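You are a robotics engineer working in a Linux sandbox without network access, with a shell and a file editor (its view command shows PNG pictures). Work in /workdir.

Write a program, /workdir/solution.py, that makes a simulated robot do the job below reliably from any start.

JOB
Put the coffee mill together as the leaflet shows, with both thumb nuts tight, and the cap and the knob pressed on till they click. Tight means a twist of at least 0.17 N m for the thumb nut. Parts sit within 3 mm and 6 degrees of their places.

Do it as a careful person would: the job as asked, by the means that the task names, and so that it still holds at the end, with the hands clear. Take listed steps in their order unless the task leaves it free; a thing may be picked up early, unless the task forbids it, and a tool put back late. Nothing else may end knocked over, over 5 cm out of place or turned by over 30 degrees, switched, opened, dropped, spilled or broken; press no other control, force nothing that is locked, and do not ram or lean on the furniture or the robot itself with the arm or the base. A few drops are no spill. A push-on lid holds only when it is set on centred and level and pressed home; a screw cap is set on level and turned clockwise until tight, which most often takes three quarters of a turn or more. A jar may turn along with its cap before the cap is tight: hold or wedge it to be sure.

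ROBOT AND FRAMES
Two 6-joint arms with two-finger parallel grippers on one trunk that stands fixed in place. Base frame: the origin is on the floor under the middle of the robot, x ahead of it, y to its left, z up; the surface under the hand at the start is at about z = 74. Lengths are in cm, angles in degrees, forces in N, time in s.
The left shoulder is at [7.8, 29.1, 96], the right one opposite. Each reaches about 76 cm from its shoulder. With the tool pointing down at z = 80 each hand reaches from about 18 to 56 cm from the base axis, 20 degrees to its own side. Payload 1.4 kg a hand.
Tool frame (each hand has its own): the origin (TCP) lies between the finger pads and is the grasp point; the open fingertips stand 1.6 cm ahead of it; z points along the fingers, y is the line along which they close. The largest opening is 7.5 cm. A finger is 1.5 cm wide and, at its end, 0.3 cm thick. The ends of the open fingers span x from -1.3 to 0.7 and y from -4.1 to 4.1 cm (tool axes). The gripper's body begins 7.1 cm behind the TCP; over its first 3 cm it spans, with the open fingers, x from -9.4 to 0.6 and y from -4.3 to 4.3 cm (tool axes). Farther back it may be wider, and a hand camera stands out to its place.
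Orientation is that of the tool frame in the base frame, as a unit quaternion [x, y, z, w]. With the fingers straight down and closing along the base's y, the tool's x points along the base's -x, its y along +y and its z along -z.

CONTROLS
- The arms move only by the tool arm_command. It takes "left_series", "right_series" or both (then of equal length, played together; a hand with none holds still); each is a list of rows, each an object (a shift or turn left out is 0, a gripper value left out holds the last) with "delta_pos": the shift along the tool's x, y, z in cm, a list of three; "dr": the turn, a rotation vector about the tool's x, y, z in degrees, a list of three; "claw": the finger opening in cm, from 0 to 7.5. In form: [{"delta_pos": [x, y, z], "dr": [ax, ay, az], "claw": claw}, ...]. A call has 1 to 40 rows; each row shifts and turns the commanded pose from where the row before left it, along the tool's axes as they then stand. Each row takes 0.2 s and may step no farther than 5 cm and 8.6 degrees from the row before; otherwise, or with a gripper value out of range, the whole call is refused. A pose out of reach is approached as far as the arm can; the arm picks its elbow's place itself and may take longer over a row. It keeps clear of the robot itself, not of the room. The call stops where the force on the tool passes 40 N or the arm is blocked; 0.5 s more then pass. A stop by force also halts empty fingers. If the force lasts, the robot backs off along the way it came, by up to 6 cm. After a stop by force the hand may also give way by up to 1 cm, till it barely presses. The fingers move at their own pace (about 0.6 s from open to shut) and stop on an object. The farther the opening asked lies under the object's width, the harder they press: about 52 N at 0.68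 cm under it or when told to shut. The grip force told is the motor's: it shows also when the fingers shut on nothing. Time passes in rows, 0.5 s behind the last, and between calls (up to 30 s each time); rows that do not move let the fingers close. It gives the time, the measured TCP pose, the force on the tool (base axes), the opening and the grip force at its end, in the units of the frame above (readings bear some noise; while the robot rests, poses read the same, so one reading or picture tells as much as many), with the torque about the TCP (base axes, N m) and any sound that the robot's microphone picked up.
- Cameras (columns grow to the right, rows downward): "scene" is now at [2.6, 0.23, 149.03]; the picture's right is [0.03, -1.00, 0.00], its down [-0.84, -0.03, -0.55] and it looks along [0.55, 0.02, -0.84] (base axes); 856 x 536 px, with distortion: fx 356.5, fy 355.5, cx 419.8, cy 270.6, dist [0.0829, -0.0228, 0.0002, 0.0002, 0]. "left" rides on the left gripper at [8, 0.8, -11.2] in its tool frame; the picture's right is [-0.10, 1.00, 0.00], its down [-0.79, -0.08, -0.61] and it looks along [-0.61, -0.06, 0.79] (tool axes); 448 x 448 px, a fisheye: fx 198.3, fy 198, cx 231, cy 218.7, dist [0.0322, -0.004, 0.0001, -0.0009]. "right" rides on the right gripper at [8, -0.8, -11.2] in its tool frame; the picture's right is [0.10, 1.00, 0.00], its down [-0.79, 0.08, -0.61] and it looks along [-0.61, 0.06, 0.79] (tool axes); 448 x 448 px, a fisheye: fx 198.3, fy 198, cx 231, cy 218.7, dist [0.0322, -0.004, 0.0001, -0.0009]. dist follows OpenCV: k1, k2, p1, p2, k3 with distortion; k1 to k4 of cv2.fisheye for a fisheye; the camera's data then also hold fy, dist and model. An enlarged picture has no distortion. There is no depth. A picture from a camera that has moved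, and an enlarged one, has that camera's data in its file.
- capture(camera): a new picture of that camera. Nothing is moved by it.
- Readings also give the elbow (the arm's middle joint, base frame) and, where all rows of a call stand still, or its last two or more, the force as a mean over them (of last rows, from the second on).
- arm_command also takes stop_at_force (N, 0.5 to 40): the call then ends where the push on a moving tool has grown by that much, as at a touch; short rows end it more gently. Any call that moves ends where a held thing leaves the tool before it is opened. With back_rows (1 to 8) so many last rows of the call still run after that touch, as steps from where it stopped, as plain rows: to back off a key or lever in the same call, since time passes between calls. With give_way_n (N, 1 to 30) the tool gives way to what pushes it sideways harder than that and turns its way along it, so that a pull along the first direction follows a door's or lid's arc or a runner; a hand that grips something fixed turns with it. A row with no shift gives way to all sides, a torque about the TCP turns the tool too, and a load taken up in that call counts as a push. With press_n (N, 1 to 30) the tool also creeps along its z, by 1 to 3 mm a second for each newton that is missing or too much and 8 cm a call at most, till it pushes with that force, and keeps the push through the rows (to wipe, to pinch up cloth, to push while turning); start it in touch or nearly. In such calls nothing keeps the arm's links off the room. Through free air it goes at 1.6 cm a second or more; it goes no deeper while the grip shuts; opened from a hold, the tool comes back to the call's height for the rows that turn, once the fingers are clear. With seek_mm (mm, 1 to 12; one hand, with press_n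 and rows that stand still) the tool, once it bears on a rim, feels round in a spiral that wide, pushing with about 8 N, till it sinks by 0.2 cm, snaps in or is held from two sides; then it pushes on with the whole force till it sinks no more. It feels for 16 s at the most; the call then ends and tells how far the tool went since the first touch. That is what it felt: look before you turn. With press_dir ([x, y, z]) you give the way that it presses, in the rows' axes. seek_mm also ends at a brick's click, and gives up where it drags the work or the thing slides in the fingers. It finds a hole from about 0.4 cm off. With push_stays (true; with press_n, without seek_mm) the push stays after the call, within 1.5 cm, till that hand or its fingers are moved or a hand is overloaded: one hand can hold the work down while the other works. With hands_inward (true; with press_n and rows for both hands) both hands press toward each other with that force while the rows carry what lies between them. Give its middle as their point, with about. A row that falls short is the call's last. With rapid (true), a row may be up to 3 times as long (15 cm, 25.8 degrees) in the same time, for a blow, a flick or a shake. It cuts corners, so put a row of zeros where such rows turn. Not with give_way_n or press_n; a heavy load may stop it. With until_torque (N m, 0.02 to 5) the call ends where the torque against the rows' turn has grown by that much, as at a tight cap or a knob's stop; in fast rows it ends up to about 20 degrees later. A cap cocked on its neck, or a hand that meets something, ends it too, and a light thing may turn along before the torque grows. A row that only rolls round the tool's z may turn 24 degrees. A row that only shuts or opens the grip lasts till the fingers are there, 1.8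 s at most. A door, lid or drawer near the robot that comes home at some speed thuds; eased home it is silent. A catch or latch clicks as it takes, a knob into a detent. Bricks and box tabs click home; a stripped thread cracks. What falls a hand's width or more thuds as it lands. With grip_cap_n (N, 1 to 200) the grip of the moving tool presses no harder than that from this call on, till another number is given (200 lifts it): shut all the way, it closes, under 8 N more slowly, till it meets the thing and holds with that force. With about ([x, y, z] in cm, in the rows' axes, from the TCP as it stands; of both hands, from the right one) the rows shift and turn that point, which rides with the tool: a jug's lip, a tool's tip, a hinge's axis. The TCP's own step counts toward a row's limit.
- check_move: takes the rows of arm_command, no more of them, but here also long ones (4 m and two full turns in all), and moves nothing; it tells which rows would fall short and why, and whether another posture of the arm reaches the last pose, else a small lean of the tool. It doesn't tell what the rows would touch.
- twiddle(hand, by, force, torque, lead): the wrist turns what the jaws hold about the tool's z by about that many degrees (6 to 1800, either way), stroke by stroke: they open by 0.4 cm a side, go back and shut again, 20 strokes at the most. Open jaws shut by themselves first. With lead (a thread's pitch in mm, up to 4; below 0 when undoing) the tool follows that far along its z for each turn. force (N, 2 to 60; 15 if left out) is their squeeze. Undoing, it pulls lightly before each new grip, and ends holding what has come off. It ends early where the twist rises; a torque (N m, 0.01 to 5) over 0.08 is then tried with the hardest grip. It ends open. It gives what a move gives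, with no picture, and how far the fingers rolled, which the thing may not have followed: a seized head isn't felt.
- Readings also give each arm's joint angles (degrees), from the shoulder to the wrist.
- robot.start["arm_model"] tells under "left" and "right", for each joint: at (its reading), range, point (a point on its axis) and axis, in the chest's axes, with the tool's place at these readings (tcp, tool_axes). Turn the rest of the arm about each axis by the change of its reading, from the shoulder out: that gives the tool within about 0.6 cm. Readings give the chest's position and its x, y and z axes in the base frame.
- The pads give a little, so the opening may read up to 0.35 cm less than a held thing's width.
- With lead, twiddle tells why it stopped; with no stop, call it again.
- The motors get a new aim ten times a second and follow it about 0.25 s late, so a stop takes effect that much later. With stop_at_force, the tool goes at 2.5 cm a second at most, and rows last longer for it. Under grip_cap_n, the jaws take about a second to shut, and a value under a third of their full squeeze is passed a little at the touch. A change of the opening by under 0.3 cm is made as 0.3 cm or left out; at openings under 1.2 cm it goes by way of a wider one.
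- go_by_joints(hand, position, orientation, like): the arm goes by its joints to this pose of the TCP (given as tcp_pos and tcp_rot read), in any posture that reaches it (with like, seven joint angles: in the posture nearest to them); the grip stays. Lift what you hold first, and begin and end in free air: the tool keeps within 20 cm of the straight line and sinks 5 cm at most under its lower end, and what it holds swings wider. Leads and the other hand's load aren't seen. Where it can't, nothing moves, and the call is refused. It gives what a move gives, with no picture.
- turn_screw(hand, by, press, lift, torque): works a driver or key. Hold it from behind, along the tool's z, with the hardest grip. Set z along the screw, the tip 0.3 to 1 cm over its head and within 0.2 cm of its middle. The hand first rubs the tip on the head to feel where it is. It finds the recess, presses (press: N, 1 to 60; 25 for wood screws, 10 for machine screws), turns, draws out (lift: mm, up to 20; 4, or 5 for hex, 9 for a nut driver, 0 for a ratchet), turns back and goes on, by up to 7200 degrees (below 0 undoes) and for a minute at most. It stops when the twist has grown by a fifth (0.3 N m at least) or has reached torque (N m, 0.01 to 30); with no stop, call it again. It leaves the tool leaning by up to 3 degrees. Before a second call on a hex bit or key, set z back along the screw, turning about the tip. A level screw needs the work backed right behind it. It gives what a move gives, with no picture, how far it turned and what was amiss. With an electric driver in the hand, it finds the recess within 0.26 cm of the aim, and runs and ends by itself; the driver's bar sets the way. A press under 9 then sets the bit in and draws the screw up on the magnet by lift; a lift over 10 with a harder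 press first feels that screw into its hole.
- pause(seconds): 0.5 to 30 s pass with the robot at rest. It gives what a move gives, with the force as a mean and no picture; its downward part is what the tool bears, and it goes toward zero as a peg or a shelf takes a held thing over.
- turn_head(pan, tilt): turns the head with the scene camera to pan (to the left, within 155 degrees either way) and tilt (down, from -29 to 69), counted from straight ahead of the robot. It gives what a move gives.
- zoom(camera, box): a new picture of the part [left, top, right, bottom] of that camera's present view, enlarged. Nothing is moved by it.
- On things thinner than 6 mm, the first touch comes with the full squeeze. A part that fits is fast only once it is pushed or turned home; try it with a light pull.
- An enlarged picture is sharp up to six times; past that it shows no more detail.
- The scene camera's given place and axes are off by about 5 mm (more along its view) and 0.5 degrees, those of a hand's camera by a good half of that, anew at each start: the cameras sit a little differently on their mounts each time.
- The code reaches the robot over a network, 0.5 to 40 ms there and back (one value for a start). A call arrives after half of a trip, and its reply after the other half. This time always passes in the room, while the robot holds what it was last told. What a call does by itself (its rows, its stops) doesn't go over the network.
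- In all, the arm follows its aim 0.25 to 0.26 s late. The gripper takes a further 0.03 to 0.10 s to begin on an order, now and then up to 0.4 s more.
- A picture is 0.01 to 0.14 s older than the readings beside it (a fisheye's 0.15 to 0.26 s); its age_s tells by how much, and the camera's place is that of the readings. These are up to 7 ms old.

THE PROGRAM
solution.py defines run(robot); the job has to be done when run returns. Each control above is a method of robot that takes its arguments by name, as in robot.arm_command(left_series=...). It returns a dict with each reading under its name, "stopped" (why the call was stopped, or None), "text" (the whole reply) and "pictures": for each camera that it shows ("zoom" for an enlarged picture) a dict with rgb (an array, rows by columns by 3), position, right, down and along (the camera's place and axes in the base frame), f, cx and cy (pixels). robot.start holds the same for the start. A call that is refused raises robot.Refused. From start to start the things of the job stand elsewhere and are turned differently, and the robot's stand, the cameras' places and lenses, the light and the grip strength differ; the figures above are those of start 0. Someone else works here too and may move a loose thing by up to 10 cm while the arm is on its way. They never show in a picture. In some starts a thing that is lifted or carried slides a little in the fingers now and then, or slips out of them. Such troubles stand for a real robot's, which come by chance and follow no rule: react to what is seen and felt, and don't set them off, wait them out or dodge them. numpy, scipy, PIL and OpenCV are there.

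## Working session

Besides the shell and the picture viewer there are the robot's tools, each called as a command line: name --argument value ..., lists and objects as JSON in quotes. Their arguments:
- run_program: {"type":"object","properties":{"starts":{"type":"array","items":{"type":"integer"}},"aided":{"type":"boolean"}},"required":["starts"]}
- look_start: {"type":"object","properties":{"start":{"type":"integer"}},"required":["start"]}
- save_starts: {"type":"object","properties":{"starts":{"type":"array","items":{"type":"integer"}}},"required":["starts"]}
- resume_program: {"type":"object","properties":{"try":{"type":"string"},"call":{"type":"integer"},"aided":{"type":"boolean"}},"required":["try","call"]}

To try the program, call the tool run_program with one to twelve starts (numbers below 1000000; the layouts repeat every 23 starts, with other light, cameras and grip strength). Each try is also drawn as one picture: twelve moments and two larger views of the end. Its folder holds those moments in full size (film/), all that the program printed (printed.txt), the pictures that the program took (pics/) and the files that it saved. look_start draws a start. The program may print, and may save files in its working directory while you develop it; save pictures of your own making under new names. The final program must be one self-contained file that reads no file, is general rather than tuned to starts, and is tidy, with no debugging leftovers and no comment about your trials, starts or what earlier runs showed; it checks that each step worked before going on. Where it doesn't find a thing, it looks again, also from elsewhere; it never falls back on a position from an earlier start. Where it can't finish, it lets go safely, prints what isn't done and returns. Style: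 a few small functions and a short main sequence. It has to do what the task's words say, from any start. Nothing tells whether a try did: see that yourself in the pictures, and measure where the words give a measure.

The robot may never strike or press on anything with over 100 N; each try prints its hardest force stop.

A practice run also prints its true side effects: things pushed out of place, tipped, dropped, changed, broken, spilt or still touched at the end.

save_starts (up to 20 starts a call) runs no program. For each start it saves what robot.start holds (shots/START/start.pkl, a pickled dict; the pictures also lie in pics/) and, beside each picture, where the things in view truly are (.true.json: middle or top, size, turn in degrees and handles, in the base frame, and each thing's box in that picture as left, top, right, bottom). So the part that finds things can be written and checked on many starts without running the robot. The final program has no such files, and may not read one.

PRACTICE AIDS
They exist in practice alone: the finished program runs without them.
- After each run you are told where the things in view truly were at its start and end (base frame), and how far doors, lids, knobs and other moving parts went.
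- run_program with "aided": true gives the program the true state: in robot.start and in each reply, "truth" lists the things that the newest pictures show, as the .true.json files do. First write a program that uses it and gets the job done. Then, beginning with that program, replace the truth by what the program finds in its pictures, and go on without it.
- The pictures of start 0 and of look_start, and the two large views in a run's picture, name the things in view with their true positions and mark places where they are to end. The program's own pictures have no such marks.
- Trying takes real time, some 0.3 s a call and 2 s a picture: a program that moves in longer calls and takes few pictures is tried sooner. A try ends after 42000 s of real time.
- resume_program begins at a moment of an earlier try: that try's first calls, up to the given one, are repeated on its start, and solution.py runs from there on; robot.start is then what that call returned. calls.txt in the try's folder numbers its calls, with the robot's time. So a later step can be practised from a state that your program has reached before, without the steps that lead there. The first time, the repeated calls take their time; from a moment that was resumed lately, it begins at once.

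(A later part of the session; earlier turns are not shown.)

View /workdir/tmp/m.png

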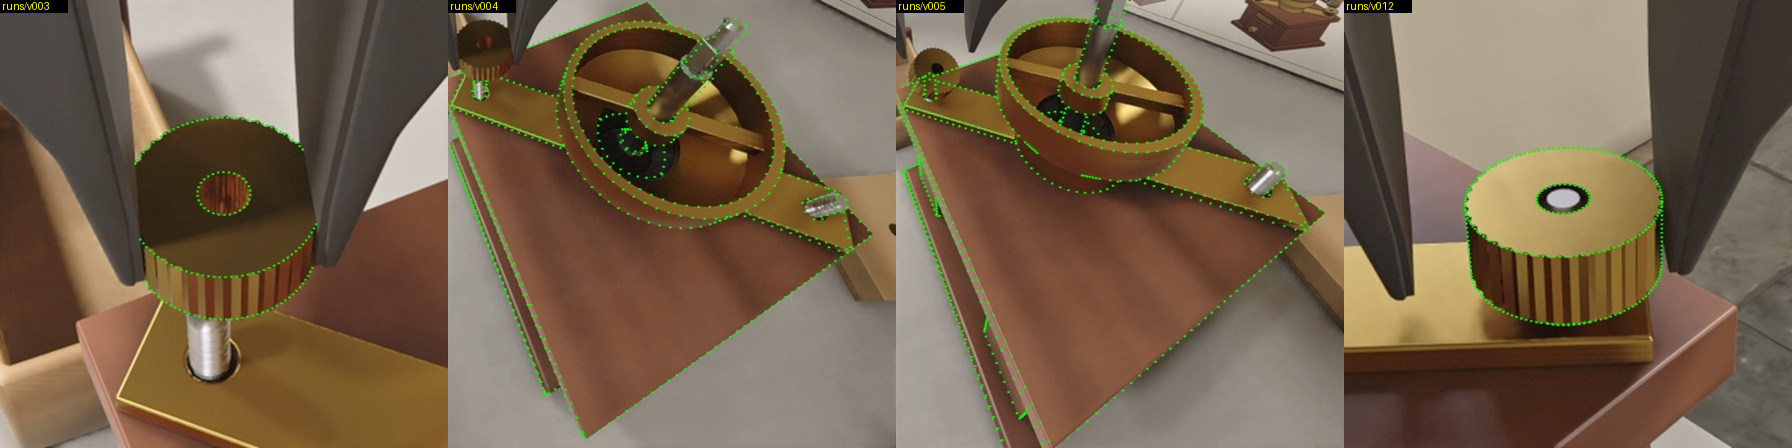

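```bash
cd /workdir && ls -la . src dev runs | head -120
```

```text
.:
total 88
drwxr-xr-x  9 agent agent  4096 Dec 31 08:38 .
drwxr-xr-x 22 root  root   4096 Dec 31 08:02 ..
drwxr-xr-x  2 agent agent  4096 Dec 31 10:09 dev
drwxr-xr-x  2 agent agent  4096 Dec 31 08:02 pics
drwxr-xr-x 30 agent agent  4096 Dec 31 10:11 runs
drwxr-xr-x 20 agent agent  4096 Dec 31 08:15 shots
-rw-r--r--  1 agent agent 45480 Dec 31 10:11 solution.py
drwxr-xr-x  2 agent agent  4096 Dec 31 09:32 src
drwxr-xr-x  3 agent agent  4096 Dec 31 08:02 start0
drwxr-xr-x  2 agent agent  4096 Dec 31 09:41 tmp

dev:
total 180
drwxr-xr-x 2 agent agent  4096 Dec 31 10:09 .
drwxr-xr-x 9 agent agent  4096 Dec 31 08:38 ..
-rw-r--r-- 1 agent agent  2583 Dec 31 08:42 arm0.py
-rw-r--r-- 1 agent agent  4071 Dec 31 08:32 base0.py
-rw-r--r-- 1 agent agent  3633 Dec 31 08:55 bundle.py
-rw-r--r-- 1 agent agent  1082 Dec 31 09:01 cam.pkl
-rw-r--r-- 1 agent agent  7110 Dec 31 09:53 exp.py
-rw-r--r-- 1 agent agent  1413 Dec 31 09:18 fing.py
-rw-r--r-- 1 agent agent  1842 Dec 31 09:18 fing2.py
-rw-r--r-- 1 agent agent 71168 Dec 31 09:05 kin.pkl
-rw-r--r-- 1 agent agent  1059 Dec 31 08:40 load.py
-rwxr-xr-x 1 agent agent   238 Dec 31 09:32 mk.sh
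-rw-r--r-- 1 agent agent   967 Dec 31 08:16 mont.py
-rw-r--r-- 1 agent agent   784 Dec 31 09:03 o1.txt
-rw-r--r-- 1 agent agent   482 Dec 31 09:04 o2.txt
-rw-r--r-- 1 agent agent  1517 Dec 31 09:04 par.json
-rw-r--r-- 1 agent agent  4127 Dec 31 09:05 pm.py
-rw-r--r-- 1 agent agent  1831 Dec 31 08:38 rec.py
-rw-r--r-- 1 agent agent   382 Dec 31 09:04 t1.py
-rw-r--r-- 1 agent agent  1807 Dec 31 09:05 t2.py
-rw-r--r-- 1 agent agent  1063 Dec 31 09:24 t3.py
-rw-r--r-- 1 agent agent   309 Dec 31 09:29 t4.py
-rw-r--r-- 1 agent agent   342 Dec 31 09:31 t5.py
-rw-r--r-- 1 agent agent   707 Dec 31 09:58 t6.py
-rw-r--r-- 1 agent agent   901 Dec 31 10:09 t7.py
-rw-r--r-- 1 agent agent   676 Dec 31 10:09 t8.py

runs:
total 120
drwxr-xr-x 30 agent agent 4096 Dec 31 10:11 .
drwxr-xr-x  9 agent agent 4096 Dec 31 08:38 ..
drwxr-xr-x  4 agent agent 4096 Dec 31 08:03 001_start0
drwxr-xr-x  4 agent agent 4096 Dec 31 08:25 003_start0
drwxr-xr-x  4 agent agent 4096 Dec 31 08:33 004_start0
drwxr-xr-x  4 agent agent 4096 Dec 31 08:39 005_start1
drwxr-xr-x  4 agent agent 4096 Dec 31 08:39 005_start10
drwxr-xr-x  4 agent agent 4096 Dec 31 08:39 005_start11
drwxr-xr-x  4 agent agent 4096 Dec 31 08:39 005_start12
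drwxr-xr-x  4 agent agent 4096 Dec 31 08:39 005_start2
drwxr-xr-x  4 agent agent 4096 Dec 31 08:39 005_start3
drwxr-xr-x  4 agent agent 4096 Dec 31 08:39 005_start4
drwxr-xr-x  4 agent agent 4096 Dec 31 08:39 005_start5
drwxr-xr-x  4 agent agent 4096 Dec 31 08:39 005_start6
drwxr-xr-x  4 agent agent 4096 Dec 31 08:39 005_start7
drwxr-xr-x  4 agent agent 4096 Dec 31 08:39 005_start8
drwxr-xr-x  4 agent agent 4096 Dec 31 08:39 005_start9
drwxr-xr-x  4 agent agent 4096 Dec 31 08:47 006_start0
drwxr-xr-x  4 agent agent 4096 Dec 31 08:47 006_start23
drwxr-xr-x  4 agent agent 4096 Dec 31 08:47 006_start46
drwxr-xr-x  4 agent agent 4096 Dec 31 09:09 007_start0
drwxr-xr-x  4 agent agent 4096 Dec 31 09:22 008_start0
drwxr-xr-x  4 agent agent 4096 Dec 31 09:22 008_start23
drwxr-xr-x  4 agent agent 4096 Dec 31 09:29 009_start0
drwxr-xr-x  4 agent agent 4096 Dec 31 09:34 010_start0
drwxr-xr-x  4 agent agent 4096 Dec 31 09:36 011_start0
drwxr-xr-x  4 agent agent 4096 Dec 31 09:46 012_start0
drwxr-xr-x  4 agent agent 4096 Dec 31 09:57 013_start0
drwxr-xr-x  4 agent agent 4096 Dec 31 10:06 014_start0
drwxr-xr-x  4 agent agent 4096 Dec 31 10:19 015_start0

src:
total 40
drwxr-xr-x 2 agent agent 4096 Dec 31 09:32 .
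drwxr-xr-x 9 agent agent 4096 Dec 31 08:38 ..
-rw-r--r-- 1 agent agent 4066 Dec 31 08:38 a_geom.py
-rw-r--r-- 1 agent agent 6407 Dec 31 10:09 b_shapes.py
-rw-r--r-- 1 agent agent 3243 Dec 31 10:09 c_parts.py
-rw-r--r-- 1 agent agent 7473 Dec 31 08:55 d_fit.py
-rw-r--r-- 1 agent agent 6235 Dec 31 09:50 e_arm.py
```

```bash
cd /workdir && cat src/a_geom.py src/b_shapes.py src/c_parts.py
```

```text
import itertools
from dataclasses import dataclass, field

import cv2
import numpy as np
from numpy.linalg import inv, norm
from scipy import ndimage
from scipy.spatial import ConvexHull
from scipy.spatial.transform import Rotation

# ---------------------------------------------------------------- poses (4 x 4, cm and degrees)

TABLE = 74.0


def shift(x=0.0, y=0.0, z=0.0):
    pose = np.eye(4)
    pose[:3, 3] = x, y, z
    return pose


def turn(x=0.0, y=0.0, z=0.0):
    pose = np.eye(4)
    pose[:3, :3] = cv2.Rodrigues(np.radians([x, y, z]))[0]
    return pose


def place(pose):
    return pose[:3, 3].copy()


def rotvec(pose):
    return Rotation.from_matrix(pose[:3, :3]).as_rotvec(degrees=True)


def carry(pose, points):
    return np.asarray(points, float) @ pose[:3, :3].T + pose[:3, 3]


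def nudged(pose, change):
    """The pose shifted by change[:3] and turned on the spot by change[3:], in the outer axes."""
    return shift(*(place(pose) + change[:3])) @ turn(*change[3:]) @ shift(*-place(pose)) @ pose


def gap(start, end):
    """The change that takes one pose to the other."""
    return np.r_[place(end) - place(start), rotvec(end @ inv(start))]


def bearing(vector):
    return np.degrees(np.arctan2(vector[1], vector[0]))


def yaw(pose):
    return bearing(pose[:, 0])


def tilt(pose):
    return np.degrees(np.arccos(np.clip(pose[2, 2], -1, 1)))


def wrap(angle, period=360.0):
    return (angle + period / 2) % period - period / 2


# ---------------------------------------------------------------- the arms' kinematics

SHOULDER = {"left": np.array([6.0, 30.0, 96.0]), "right": np.array([6.0, -30.0, 96.0])}
UPPER_ARM, FOREARM, FOREARM_KINK, WRIST_LINK = 26.4, 25.224, 13.8, 7.4
WRIST_TO_TCP = shift(4.4, 0, 16.63)
JOINT_RANGE = np.array([[-140, 140], [-88, 118], [14, 175], [-88, 88], [-88, 88], [-118, 118]])


def joint_frames(side, q):
    """The frames of the six joints, and last the tool's."""
    links = [shift(*SHOULDER[side]) @ turn(z=q[0]), shift(x=2) @ turn(y=q[1]),
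             shift(z=UPPER_ARM) @ turn(y=q[2] - FOREARM_KINK), shift(z=FOREARM) @ turn(y=q[3] + FOREARM_KINK),
             shift(z=WRIST_LINK) @ turn(x=q[4]), turn(z=q[5]), WRIST_TO_TCP]
    return list(itertools.accumulate(links, np.matmul))


def tool_pose(side, q):
    return joint_frames(side, q)[-1]


def joints(side, pose):
    """The joint angles for a tool pose; NaN where it is out of reach."""
    wrist = place(pose @ inv(WRIST_TO_TCP)) - SHOULDER[side]
    swing = bearing(wrist)
    hand = turn(z=-swing) @ pose
    pitch = np.arctan2(hand[0, 2], hand[2, 2]) % (2 * np.pi)
    out, up = norm(wrist[:2]) - 2 - WRIST_LINK * np.sin(pitch), wrist[2] - WRIST_LINK * np.cos(pitch)
    cos_bend = (out**2 + up**2 - UPPER_ARM**2 - FOREARM**2) / (2 * UPPER_ARM * FOREARM)
    bend = np.arccos(cos_bend) if abs(cos_bend) < 1 else np.nan
    lift = np.arctan2(out, up) - np.arctan2(FOREARM * np.sin(bend), UPPER_ARM + FOREARM * cos_bend)
    rest = np.degrees([lift, bend, pitch - lift - bend, -np.arcsin(hand[1, 2]), np.arctan2(hand[1, 0], hand[1, 1])])
    return np.r_[swing, rest + [0, FOREARM_KINK, -FOREARM_KINK, 0, 0]]


def leeway(side, pose):
    """How many degrees the tightest joint has to spare at a tool pose; negative if out of reach."""
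    q = joints(side, pose)
    return float(np.nan_to_num(np.minimum(q - JOINT_RANGE[:, 0], JOINT_RANGE[:, 1] - q), nan=-99).min())


def jacobian(side, q):
    """The tool's shift (cm) and turn (degrees) for one degree of each joint."""
    *frames, tool = joint_frames(side, q)
    axes = np.array([frame[:3, k] for frame, k in zip(frames, (2, 1, 1, 1, 0, 2))])
    levers = place(tool) - [place(frame) for frame in frames]
    return np.c_[np.radians(np.cross(axes, levers)), axes].T


def hand_pose(point, heading, lean):
    """The tool at a point, its fingers closing level and leaning from straight down towards a heading."""
    return shift(*point) @ turn(z=heading) @ turn(y=180 - lean)


def outward(side, point):
    return bearing(np.asarray(point)[:2] - SHOULDER[side][:2])


# ---------------------------------------------------------------- shapes; a model is a list of (shape, pose)


def spaced(start, end, step):
    count = int(norm(end - start) / step + 0.613)
    return start + np.outer((np.arange(count) + 0.5) / max(count, 1), end - start)


class Turned:
    """A solid of revolution about z. Its (radius, z) corners run from the bottom inside, out, up and back in."""

    def __init__(self, corners, soft=()):
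        self.start = np.array(corners, float) + np.outer(np.arange(len(corners)), [0, 1e-4])
        self.end = np.roll(self.start, -1, axis=0)
        self.normal = (self.end - self.start) @ [[0, -1], [1, 0]]
        self.sharp = ~np.isin(np.arange(len(corners)), soft)
        angles = np.linspace(0, 2 * np.pi, 12, endpoint=False)
        self.corners = np.array([(r * np.cos(a), r * np.sin(a), z) for r, z in corners for a in angles])

    def edges(self, eye, step):
        """Rows of point and direction along the creases and the outline that face the eye."""
        found, away, side = [], norm(eye[:2]), np.arctan2(eye[1], eye[0])
        for k, (r, z) in enumerate(self.start):
            angles = np.linspace(0, 2 * np.pi, int(2 * np.pi * r / step), endpoint=False)
            cos, sin, one = np.cos(angles + side), np.sin(angles + side), np.ones(len(angles))
            before, after = self.normal[[k - 1, k]] @ [away * np.cos(angles) - r, (eye[2] - z) * one] > 0
            found.append(np.c_[r * cos, r * sin, z * one, -sin, cos, 0 * one][(before != after) | after & self.sharp[k]])
            graze = (r - (eye[2] - z) * self.normal[k, 1] / self.normal[k, 0]) / away
            if abs(graze) < 1 and self.normal[k, 0] > 0.01:
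                for angle in side + np.arccos(graze), side - np.arccos(graze):
                    lift = np.array([[np.cos(angle), np.sin(angle), 0], [0, 0, 1]])
                    points = spaced(self.start[k] @ lift, self.end[k] @ lift, step)
                    found.append(np.c_[points, 0 * points + (self.end[k] - self.start[k]) @ lift])
        return np.vstack(found)

    def surface(self, step):
        profile = np.vstack([self.start, *(spaced(a, b, step) for a, b in zip(self.start, self.end))])
        return np.array([(r * np.cos(a), r * np.sin(a), z) for r, z in profile
                         for a in np.arange(0, 2 * np.pi, step / (r + 0.2))])

    def hides(self, points, rays):
        """Whether each ray, from its point on, passes through the surface."""
        (r0, z0), (r1, z1) = self.start.T[:, :, None], self.end.T[:, :, None]
        slope = (r1 - r0) / (z1 - z0)
        radius, growth = r0 + slope * (points[:, 2] - z0), slope * rays[:, 2]
        a = (rays[:, :2]**2).sum(1) - growth**2
        b = (rays[:, :2] * points[:, :2]).sum(1) - radius * growth
        square = b**2 - a * ((points[:, :2]**2).sum(1) - radius**2)
        way = (-b + np.multiply.outer([-1, 1], np.sqrt(np.abs(square)))) / a
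        z = points[:, 2] + way * rays[:, 2]
        return ((square > 0) & (way > 0) & ((z - z0) * (z - z1) <= 0)).any((0, 1))


class Block:
    """A convex solid, given by its corners."""

    def __init__(self, corners):
        self.corners = np.array(corners, float)
        hull = ConvexHull(self.corners)
        self.planes, self.faces = hull.equations, self.corners[hull.simplices]
        self.creases = [(i, j, self.corners[np.delete(hull.simplices[i], k)])
                        for (i, k), j in np.ndenumerate(hull.neighbors)
                        if i < j and self.planes[i, :3] @ self.planes[j, :3] < 0.99]

    def edges(self, eye, step):
        found, facing = [np.zeros((0, 6))], self.planes @ np.r_[eye, 1] > 0
        for i, j, (start, end) in self.creases:
            if facing[i] or facing[j]:
                points = spaced(start, end, step)
                found.append(np.hstack([points, 0 * points + end - start]))
        return np.vstack(found)

    def surface(self, step):
        count = int(norm(np.ptp(self.corners, axis=0)) / step) + 1
        shares = np.array([(i, j, count - i - j) for i in range(count + 1) for j in range(count + 1 - i)]) / count
        return (shares @ self.faces).reshape(-1, 3)

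    def hides(self, points, rays):
        closing = rays @ self.planes[:, :3].T + 1e-12
        way = -(points @ self.planes[:, :3].T + self.planes[:, 3]) / closing
        return np.where(closing < 0, way, 0).max(1).clip(0) < np.where(closing > 0, way, np.inf).min(1)


def turned(corners, soft=(), x=0.0, y=0.0):
    return [(Turned(corners, soft), shift(x, y))]


def tube(inner, outer, bottom, top, x=0.0, y=0.0):
    return turned([(inner, bottom), (outer, bottom), (outer, top), (inner, top)], x=x, y=y)


def box(xs, ys, zs):
    return [(Block(list(itertools.product(xs, ys, zs))), np.eye(4))]


def posed(model, pose):
    return [(shape, pose @ local) for shape, local in model]


def outline(model, eye, step, others=()):
    """Points and directions along those edges of a model that neither it nor the others hide."""
    rows = [(shape.edges(carry(inv(pose), eye), step), pose) for shape, pose in model]
    points = np.vstack([carry(pose, row[:, :3]) for row, pose in rows])
    directions = np.vstack([row[:, 3:] @ pose[:3, :3].T for row, pose in rows])
    for shape, pose in [*model, *others]:
        rays = (eye - points) / norm(eye - points, axis=1)[:, None]
        seen = ~shape.hides(carry(inv(pose), points + 0.05 * rays), rays @ pose[:3, :3])
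        points, directions = points[seen], directions[seen]
    return points, directions / norm(directions, axis=1)[:, None]


def corners(model):
    return np.vstack([carry(pose, shape.corners) for shape, pose in model])



def surface(model, step=0.6):
    """Points all over a model, about a step apart."""
    points = np.vstack([carry(pose, shape.surface(step)) for shape, pose in model])
    return points[np.unique(np.round(points / (0.7 * step)), axis=0, return_index=True)[1]]


def clearance(blocks, pose, points):
    """How far the nearest point stays from a model of blocks at a pose; 3 cm at the most."""
    points, least = carry(inv(pose), points), 3.0
    for block, local in blocks:
        own = carry(inv(local), points)
        own = own[((own > block.corners.min(0) - least) & (own < block.corners.max(0) + least)).all(1)]
        least = (own @ block.planes[:, :3].T + block.planes[:, 3]).max(1).min(initial=least)
    return least


# ---------------------------------------------------------------- the parts, each standing on z = 0

DECK = 9.7
STUD = [(0, DECK), (0.285, DECK), (0.285, 11.36), (0.22, 11.5), (0, 11.5)]
MODEL = {
    "case": box((-6.6, 6.6), (-6.6, 6.6), (8.57, DECK)) + box((-6.77, 6.77), (-6.77, 6.77), (0.4, 1.13))
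    + box((-5.8, 5.8), (-5.8, 5.8), (5.28, 8.57)) + box((-5.8, -2.9), (-5.8, 5.8), (1.13, 5.28))
    + box((2.9, 5.8), (-5.8, 5.8), (1.13, 5.28)) + box((-5.7, 5.7), (4.2, 5.8), (1.13, 5.28))
    + box((-2.5, 2.5), (-5.81, -5.5), (6.07, 7.67)) + turned([(2.35, DECK), (0, DECK + 0.01)])
    + turned(STUD, [2], 5, 5) + turned(STUD, [2], -5, -5),
    "holder": box((-3, 3), (-3, 3), (0, 2)),
    "shaft": turned([(0, 0), (0.3, 0), (0.3, 1), (0.8, 1), (0.8, 2.6), (1.3, 2.6), (1.3, 3.05), (0.55, 5.13),
                     (0.445, 5.13), (0.445, 11.2), (0, 11.2)], [6]) + box((-0.29, 0.29), (-0.29, 0.29), (11.2, 12.45))
    + turned([(0, 12.45), (0.245, 12.45), (0.245, 13.3), (0.16, 13.4), (0, 13.4)], [2]),
    "ring": turned([(1.635, 0), (1.92, 0), (2.016, 0.12), (2.016, 2.8), (1.635, 2.8), (1.2, 1.4)], [0, 1, 5]),
    "hopper": turned([(1.6, 0), (2.5, 0), (2.5, 1.25), (3.593, 2.99), (3.593, 4.6), (3.287, 4.6), (3.287, 2.99),
                      (1.6, 1.25)], [0, 2, 3, 6, 7])
    + turned([(0.484, 3), (0.947, 3), (0.947, 4), (0.484, 4)], [0, 1])
    + box((2.3, 8.167), (-1.09, 1.09), (0, 0.36)) + turned([(0.378, 0.36), (0, 0.37)], x=7.08)
    + box((-8.167, -2.3), (-1.09, 1.09), (0, 0.36)) + turned([(0.378, 0.36), (0, 0.37)], x=-7.08),
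    "nut": turned([(0.326, 0), (0.73, 0), (0.73, 0.41), (1.209, 0.41), (1.209, 1.39), (0.326, 1.39)], [0]),
    "lid": turned([(0.505, 0), (2.9, 0), (2.9, 0.28), (3.504, 0.28), (3.504, 0.706), (1.198, 0.706), (1.198, 1.71),
                   (0.505, 1.71)], [0]),
    "spacer": turned([(0.479, 0), (0.896, 0), (0.896, 1.02), (0.479, 1.02)], [0]),
    "crank": box((-0.887, 0.887), (-0.887, 0.887), (0, 1.136)) + box((-0.344, 0.344), (-0.344, 0.344), (0.8, 1.138))
    + box((0.7, 7.4), (-0.576, 0.576), (0.04, 0.713))
    + turned([(0, 0), (1.087, 0), (1.087, 0.88), (0.29, 0.88), (0.29, 1.98), (0.21, 2.08), (0, 2.08)], [4], x=8.21),
    "cap": turned([(0, 0), (0.785, 0), (0.785, 1.096), (0.71, 1.452), (0.333, 1.772), (0, 1.772)], [3, 4]),
    "knob": turned([(0, 0), (0.775, 0), (0.993, 0.873), (1.446, 1.955), (1.446, 2.829), (0.897, 3.436), (0, 3.436)], [2, 3]),
    "drawer": box((-2.745, 2.745), (-3.9, 6.06), (0, 3.6)) + box((-2.415, 2.415), (-3.34, 5.73), (3.3, 3.602))
    + box((-3.145, 3.145), (-4.28, -3.67), (0.06, 4.29)) + posed(tube(0, 0.87, 5.2, 6.06), shift(z=2.08) @ turn(x=90)),
}


FINGER = [(1.6, -0.557, 0.626, 0, 0.291), (-1.014, -2.636, 0.624, 0.048, 0.739), (-6, -7.5, 0.696, 0.401, 2.744)]

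GRIPPER = (box((-9.4, 0.7), (-4.5, 4.5), (-10.1, -6.2)) + box((-8.4, -0.4), (-4, 4), (-22, -10.1))
           + box((0, 10.3), (-2.2, 2.2), (-13.7, -10)))


def fingers(width):
    """The fingers in the tool's frame, from their cross-sections: z, x from, x to, y from, y to."""
    return [(Block([(x, side * (width / 2 + y), cut[0]) for cut in cuts for x in cut[1:3] for y in cut[3:]]), np.eye(4))
            for side in (1, -1) for cuts in zip(FINGER, FINGER[1:])]
```

```bash
cd /workdir && cat src/d_fit.py src/e_arm.py
```

```text
# ---------------------------------------------------------------- fitting a model to the edges in pictures


def camera_pose(data):
    return np.r_[np.c_[data["right"], data["down"], data["along"], data["position"]], [[0, 0, 0, 1]]]


class Picture:
    """A picture without distortion, and the pose of its camera."""

    def __init__(self, data, pose=None):
        self.rgb, self.f, self.centre = data["rgb"], data["f"], np.array([data["cx"], data["cy"]])
        self.pose = camera_pose(data) if pose is None else pose
        self.size = np.array(self.rgb.shape[1::-1])
        self.smooth = cv2.GaussianBlur(self.rgb.astype(np.float32), (0, 0), 0.8)
        self.grain = max(0.4, np.median(norm(self.smooth[::5, 2::5] - self.smooth[::5, :-2:5], axis=2)) / 2)

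    def pixels(self, points):
        local = carry(inv(self.pose), points)
        return self.centre + self.f * local[..., :2] / np.maximum(local[..., 2:], 0.1)

    def on_level(self, pixels, z):
        rays = (np.asarray(pixels) - self.centre) / self.f @ self.pose[:3, :2].T + self.pose[:3, 2]
        return place(self.pose) + rays * (z - self.pose[2, 3]) / rays[..., 2:]

    def scale(self, point):
        return self.f / max(carry(inv(self.pose), point)[2], 1.0)

    def trace(self, model, pose, others, step):
        """A model's edge pixels, their normals, and how the pixels move with a change of the pose."""
        points, directions = outline(posed(model, pose), place(self.pose), step / self.scale(place(pose)), others)
        pixels = self.pixels(points)
        inside = ((pixels > 2) & (pixels < self.size - 3)).all(1)
        points, directions, pixels = points[inside], directions[inside], pixels[inside]
        normals = (self.pixels(points + 1e-3 * directions) - pixels) @ [[0, 1], [-1, 0]]
        moves = [axis + 0 * points for axis in np.eye(3)] + [np.cross(np.radians(axis), points - place(pose)) for axis in np.eye(3)]
        flow = np.stack([self.pixels(points + 1e-3 * move) - pixels for move in moves], -1) * 1e3
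        return pixels, normals / (norm(normals, axis=1)[:, None] + 1e-12), flow

    def edges_across(self, pixels, normals, reach):
        """Offsets and strengths (0 to 1) of the picture's edges along each normal."""
        offsets = np.arange(-reach - 4.0, reach + 5)
        spots = (pixels[:, None, None] + normals[:, None, None] * offsets[:, None]
                 + (normals @ [[0, 1], [-1, 0]])[:, None, None] * np.linspace(-3, 3, 5)[:, None, None])
        strips = cv2.remap(self.smooth, spots.reshape(len(pixels), -1, 2).astype(np.float32), None, cv2.INTER_CUBIC,
                           borderMode=cv2.BORDER_REPLICATE).reshape(len(pixels), 5, -1, 3)
        across = norm(np.gradient(strips.mean(1), axis=1), axis=2)
        along = norm(strips[:, 3:].mean(1) - strips[:, :2].mean(1), axis=2)[:, 4:-4] / 4.5
        before, here, after = across[:, 3:-5], across[:, 4:-4], across[:, 5:-3]
        clear = (here - 2 * along - 0.5 * np.minimum(across[:, 1:-7], across[:, 7:-1]) - 0.3 * self.grain).clip(0)
        strength = ((here > before) & (here >= after)) * clear / (clear + 1.5 * self.grain)
        return offsets[4:-4] + 0.5 * (after - before) / (2 * here - before - after).clip(1e-3), strength

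    def edge_maps(self, low, high, cell):
        """For eight directions, how edgy each cell of a part of the picture is."""
        fine = max(1.0, cell / 3)
        size = np.maximum(((high - low) / fine).astype(int), 8)
        part = cv2.warpAffine(cv2.GaussianBlur(self.smooth, (0, 0), 0.7 * fine), np.c_[np.eye(2), -low] / fine,
                              tuple(size), borderMode=cv2.BORDER_REPLICATE)
        down, right = np.gradient(part, axis=(0, 1))
        angles = np.arange(8, dtype=np.float32) * np.pi / 8
        steep = np.array([norm(right * np.cos(a) + down * np.sin(a), axis=2) for a in angles])
        clear = (steep - 2 * np.roll(steep, 4, 0) - ndimage.grey_opening(steep, (1, 7, 7)) - 0.5 * self.grain).clip(0)
        return clear / (clear + 1.0 + self.grain), fine


def search(model, pose, picture, spread, others=()):
    """The rough pose, within about twice the spread, at which most of a model's edges show in the picture."""
    size = np.ptp(picture.pixels(corners(posed(model, pose))), axis=0).clip(20, 500).mean()
    pixels, normals, flow = picture.trace(model, pose, others, max(2.0, size / 25))
    if len(pixels) < 10:
        return pose
    margin = (2.5 * norm(flow * spread, axis=2).max(0) + 0.1 * size).clip(0, 250)
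    low, cell = (pixels.min(0) - margin).clip(0), max(1.0, size / 70)
    maps, fine = picture.edge_maps(low, np.minimum(pixels.max(0) + margin, picture.size), cell)
    layers = np.round(np.arctan2(normals[:, 1], normals[:, 0]) * 8 / np.pi).astype(int) % 8
    stir = np.einsum("nki,nkj->ij", flow * spread, flow * spread) / len(pixels)
    random, best = np.random.default_rng(0), np.zeros((1, 6))
    for wander, slack in (1e3, 4), (4, 2), (2, 1), (1, 0.5):
        width = 2 * int(slack * cell / fine * 0.6) + 1
        wide = ndimage.uniform_filter(ndimage.maximum_filter(maps, (1, width, width)), (1, width, width))
        wide -= 0.7 * ndimage.uniform_filter(wide, (1, 4 * width + 9, 4 * width + 9))
        steps = random.multivariate_normal(np.zeros(6), inv(np.eye(6) + 4 * stir / (wander * cell)**2), 4000)
        tries = np.r_[best, np.resize(best, steps.shape) + steps * (1 if wander > 4 else 0.7)]
        spots = ((pixels - low)[:, :, None] + flow * spread @ tries.T) / fine + 0.5
        rows, columns = spots[:, 1].clip(0, wide.shape[1] - 1).astype(int), spots[:, 0].clip(0, wide.shape[2] - 1).astype(int)
        scores = wide[layers[:, None], rows, columns].mean(0) - 0.002 * (tries**2).sum(1)
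        best = tries[np.argsort(-scores)[:int(20 * slack)]]
    return nudged(pose, best[0] * spread)


@dataclass
class Fit:
    pose: np.ndarray
    share: float


def refine(model, pose, pictures, spread, others=(), expected=None, reach=6):
    """Draws a model's edges onto the pictures'. The fit's share tells how many of them were found."""
    expected, share = pose if expected is None else expected, 0.0
    stiffness = np.diag(np.maximum(spread, 1e-4)**-2.0)
    for blurs in np.geomspace(reach / 2, 0.7, 18).reshape(3, 6):
        traces = [(picture, *picture.trace(model, pose, others, 4)) for picture in pictures]
        found = [(*picture.edges_across(pixels, normals, reach), np.einsum("nk,nkj->nj", normals, flow))
                 for picture, pixels, normals, flow in traces if len(pixels) > 5]
        if not found:
            return Fit(pose, 0.0)
        offsets, strength, slopes = (np.vstack(column) for column in zip(*found))
        change, pull = np.zeros(6), gap(pose, expected)
        for blur in np.repeat(blurs, 3):
            miss = offsets - (slopes @ change)[:, None]
            weights = strength * np.exp(-0.5 * (miss / blur)**2)
            weights /= weights.sum(1, keepdims=True) + 0.25
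            normal = 0.3 * slopes.T * weights.sum(1) @ slopes + stiffness
            change = np.linalg.solve(normal, 0.3 * slopes.T @ (weights * offsets).sum(1) + stiffness @ pull)
        pose, share = nudged(pose, change), (2 * strength * np.exp(-0.5 * miss**2)).max(1).clip(0, 1).mean()
    return Fit(pose, float(share))


def locate(model, pose, picture, spread, others=()):
    spread = np.asarray(spread, float)
    return refine(model, search(model, pose, picture, spread, others), [picture], spread, others, pose)


# ---------------------------------------------------------------- cameras and arms

STIFFNESS = np.array([60, 68, 70, 14, 5, 3.5])  # of each joint, N m a radian
SHAKE = np.outer(np.linspace(1, 0.2, 8) * np.resize([1, -1], 8), [0.4, 1, -1.2, 0.6, 0.6, 0.7])  # frees stuck joints


def zoom(robot, camera, pose, points):
    """An enlarged picture that takes in the points, from a camera that is at the pose."""
    lens, local = robot.start["pictures"][camera], carry(inv(pose), points)
    size, flat = np.array(lens["rgb"].shape[1::-1]), (local[:, :2] / local[:, 2:].clip(1)).clip(-1.2, 1.2)
    height = size[1] * max((np.ptp(flat, axis=0) / size).max(), 1 / (6 * lens["f"]))
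    ends = (flat.min(0) + flat.max(0)) / 2 + [[0, -height / 2], [0, height / 2]]
    aside = norm(ends, axis=1)[:, None]
    out = np.arctan(aside) if lens.get("model") == "fisheye" else aside
    pixels = [lens["cx"], lens["cy"]] + lens["f"] * ends * (out + lens["dist"][0] * out**3) / aside
    part = np.r_[(pixels.min(0) - [8, 0]).clip(0, size - 16), (pixels.max(0) + [8, 0]).clip(16, size)]
    return robot.zoom(camera=camera, box=part.tolist())["pictures"]["zoom"]


def around(points, margin):
    return (np.reshape(points, (-1, 1, 3)) + margin * np.r_[np.eye(3), -np.eye(3)]).reshape(-1, 3)


def line(start, end, step):
    """Poses from after the start to the end, a step (cm) or three times as many degrees apart."""
    change = gap(start, end)
    count = int(max(norm(change[:3]), norm(change[3:]) / 3) / step) + 1
    return [nudged(start, change * (k + 1) / count) for k in range(count)]


class Arm:
    """An arm whose true joint angles are the read ones plus offsets that it learns from its camera."""

    def __init__(self, robot, side):
        self.robot, self.side = robot, side
        self.offsets, self.doubt = np.zeros(6), np.diag([1.0, 2, 2, 2, 2, 2])**2
        self.sag = np.zeros(6)
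        self.read(robot.start)
        self.aim = self.pose
        self.mount = inv(self.pose) @ camera_pose(robot.start["pictures"][side])

    def read(self, reply):
        pose = shift(*reply[self.side + "_tcp_pos"])
        pose[:3, :3] = Rotation.from_quat(reply[self.side + "_tcp_rot"]).as_matrix()
        self.reply, self.reading, self.width = reply, joints(self.side, pose), reply[self.side + "_grip_width"]

    @property
    def angles(self):
        return self.reading + self.offsets

    @property
    def pose(self):
        return tool_pose(self.side, self.angles)

    def play(self, postures, claw=None, **options):
        """Aims the joints at one posture a row."""
        rows = []
        for angles in postures:
            aim = tool_pose(self.side, angles - self.offsets)
            for pose in line(self.aim, aim, 2.8):
                step, self.aim = inv(self.aim) @ pose, pose
                rows.append({"delta_pos": place(step).tolist(), "dr": rotvec(step).tolist()})
        if claw is not None:
            rows[0]["claw"] = float(claw)
        for first in range(0, len(rows), 40):
            self.read(self.robot.arm_command(**{self.side + "_series": rows[first:first + 40]}, **options))
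            if self.reply["stopped"] or "out of reach" in self.reply["text"]:
                return self.relax()

    def relax(self):
        """Aims the arm at where it is."""
        self.aim = tool_pose(self.side, self.reading)
        self.read(self.robot.go_by_joints(hand=self.side, position=place(self.aim).tolist(),
                                          orientation=Rotation.from_matrix(self.aim[:3, :3]).as_quat().tolist()))

    def posture(self, pose, force=(0, 0, 0)):
        """What to aim the joints at, to be at a pose and push there with a force (N)."""
        angles = joints(self.side, pose)
        torques = np.degrees(jacobian(self.side, angles)[:3].T @ force) / 100
        return angles + self.sag + np.degrees(torques / STIFFNESS)

    def follow(self, poses, force=(0, 0, 0), **options):
        self.play([self.posture(pose, force) for pose in poses + 2 * poses[-1:]], **options)

    def move(self, goal, step=1.0, **options):
        self.follow(line(self.pose, goal, step), **options)

    def ease(self, goal, force=(0, 0, 0)):
        """Goes to a pose close by, with a dying shake that keeps the joints from sticking short of it."""
        way = [self.posture(pose, force) for pose in line(self.pose, goal, 0.3)]
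        self.play([*way[:-1], *(way[-1] + SHAKE), *2 * way[-1:]])

    def settle(self, goal, within=0.06):
        """Goes exactly to a pose in free air, and learns on the way how the arm sags."""
        for _ in range(4):
            self.ease(goal)
            miss = gap(self.pose, goal)
            self.sag = self.sag + (joints(self.side, goal) - self.angles) * min(1, 0.4 + 3 * norm(miss[:3]))
            if norm(miss[:3] * [1, 1, 0.4]) < within:
                break

    def grip(self, width, force=200):
        self.read(self.robot.arm_command(**{self.side + "_series": [{"claw": float(width)}] * 4}, grip_cap_n=force))

    def hand(self):
        return posed(fingers(self.width), self.pose)

    def picture(self, points):
        return Picture(zoom(self.robot, self.side, self.pose @ self.mount, points), self.pose @ self.mount)

    def find_fingers(self):
        """Learns where the camera sits on the hand."""
        picture = self.picture(around(carry(self.pose, [[0, -4, 0], [0, 4, 0]]), 1.2))
        fit = locate(fingers(self.width), self.pose, picture, [0.35, 0.35, 0.35, 0.25, 0.25, 0.25])
        self.mount = inv(fit.pose) @ picture.pose

    def slopes(self, point):
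        """How a pose seen at a point changes with each joint's offset."""
        slopes = jacobian(self.side, self.angles)
        slopes[:3] += np.cross(np.radians(slopes[3:].T), point - place(self.pose)).T
        return slopes

    def learn(self, seen, true, spread):
        """Corrects the offsets by how far a thing is seen from where it is, within a spread."""
        slopes = self.slopes(place(seen))
        gain = self.doubt @ slopes.T @ inv(slopes @ self.doubt @ slopes.T + np.diag(spread)**2)
        self.offsets = self.offsets + gain @ gap(seen, true)
        self.doubt = self.doubt - gain @ slopes @ self.doubt + 0.1**2 * np.eye(6)
```

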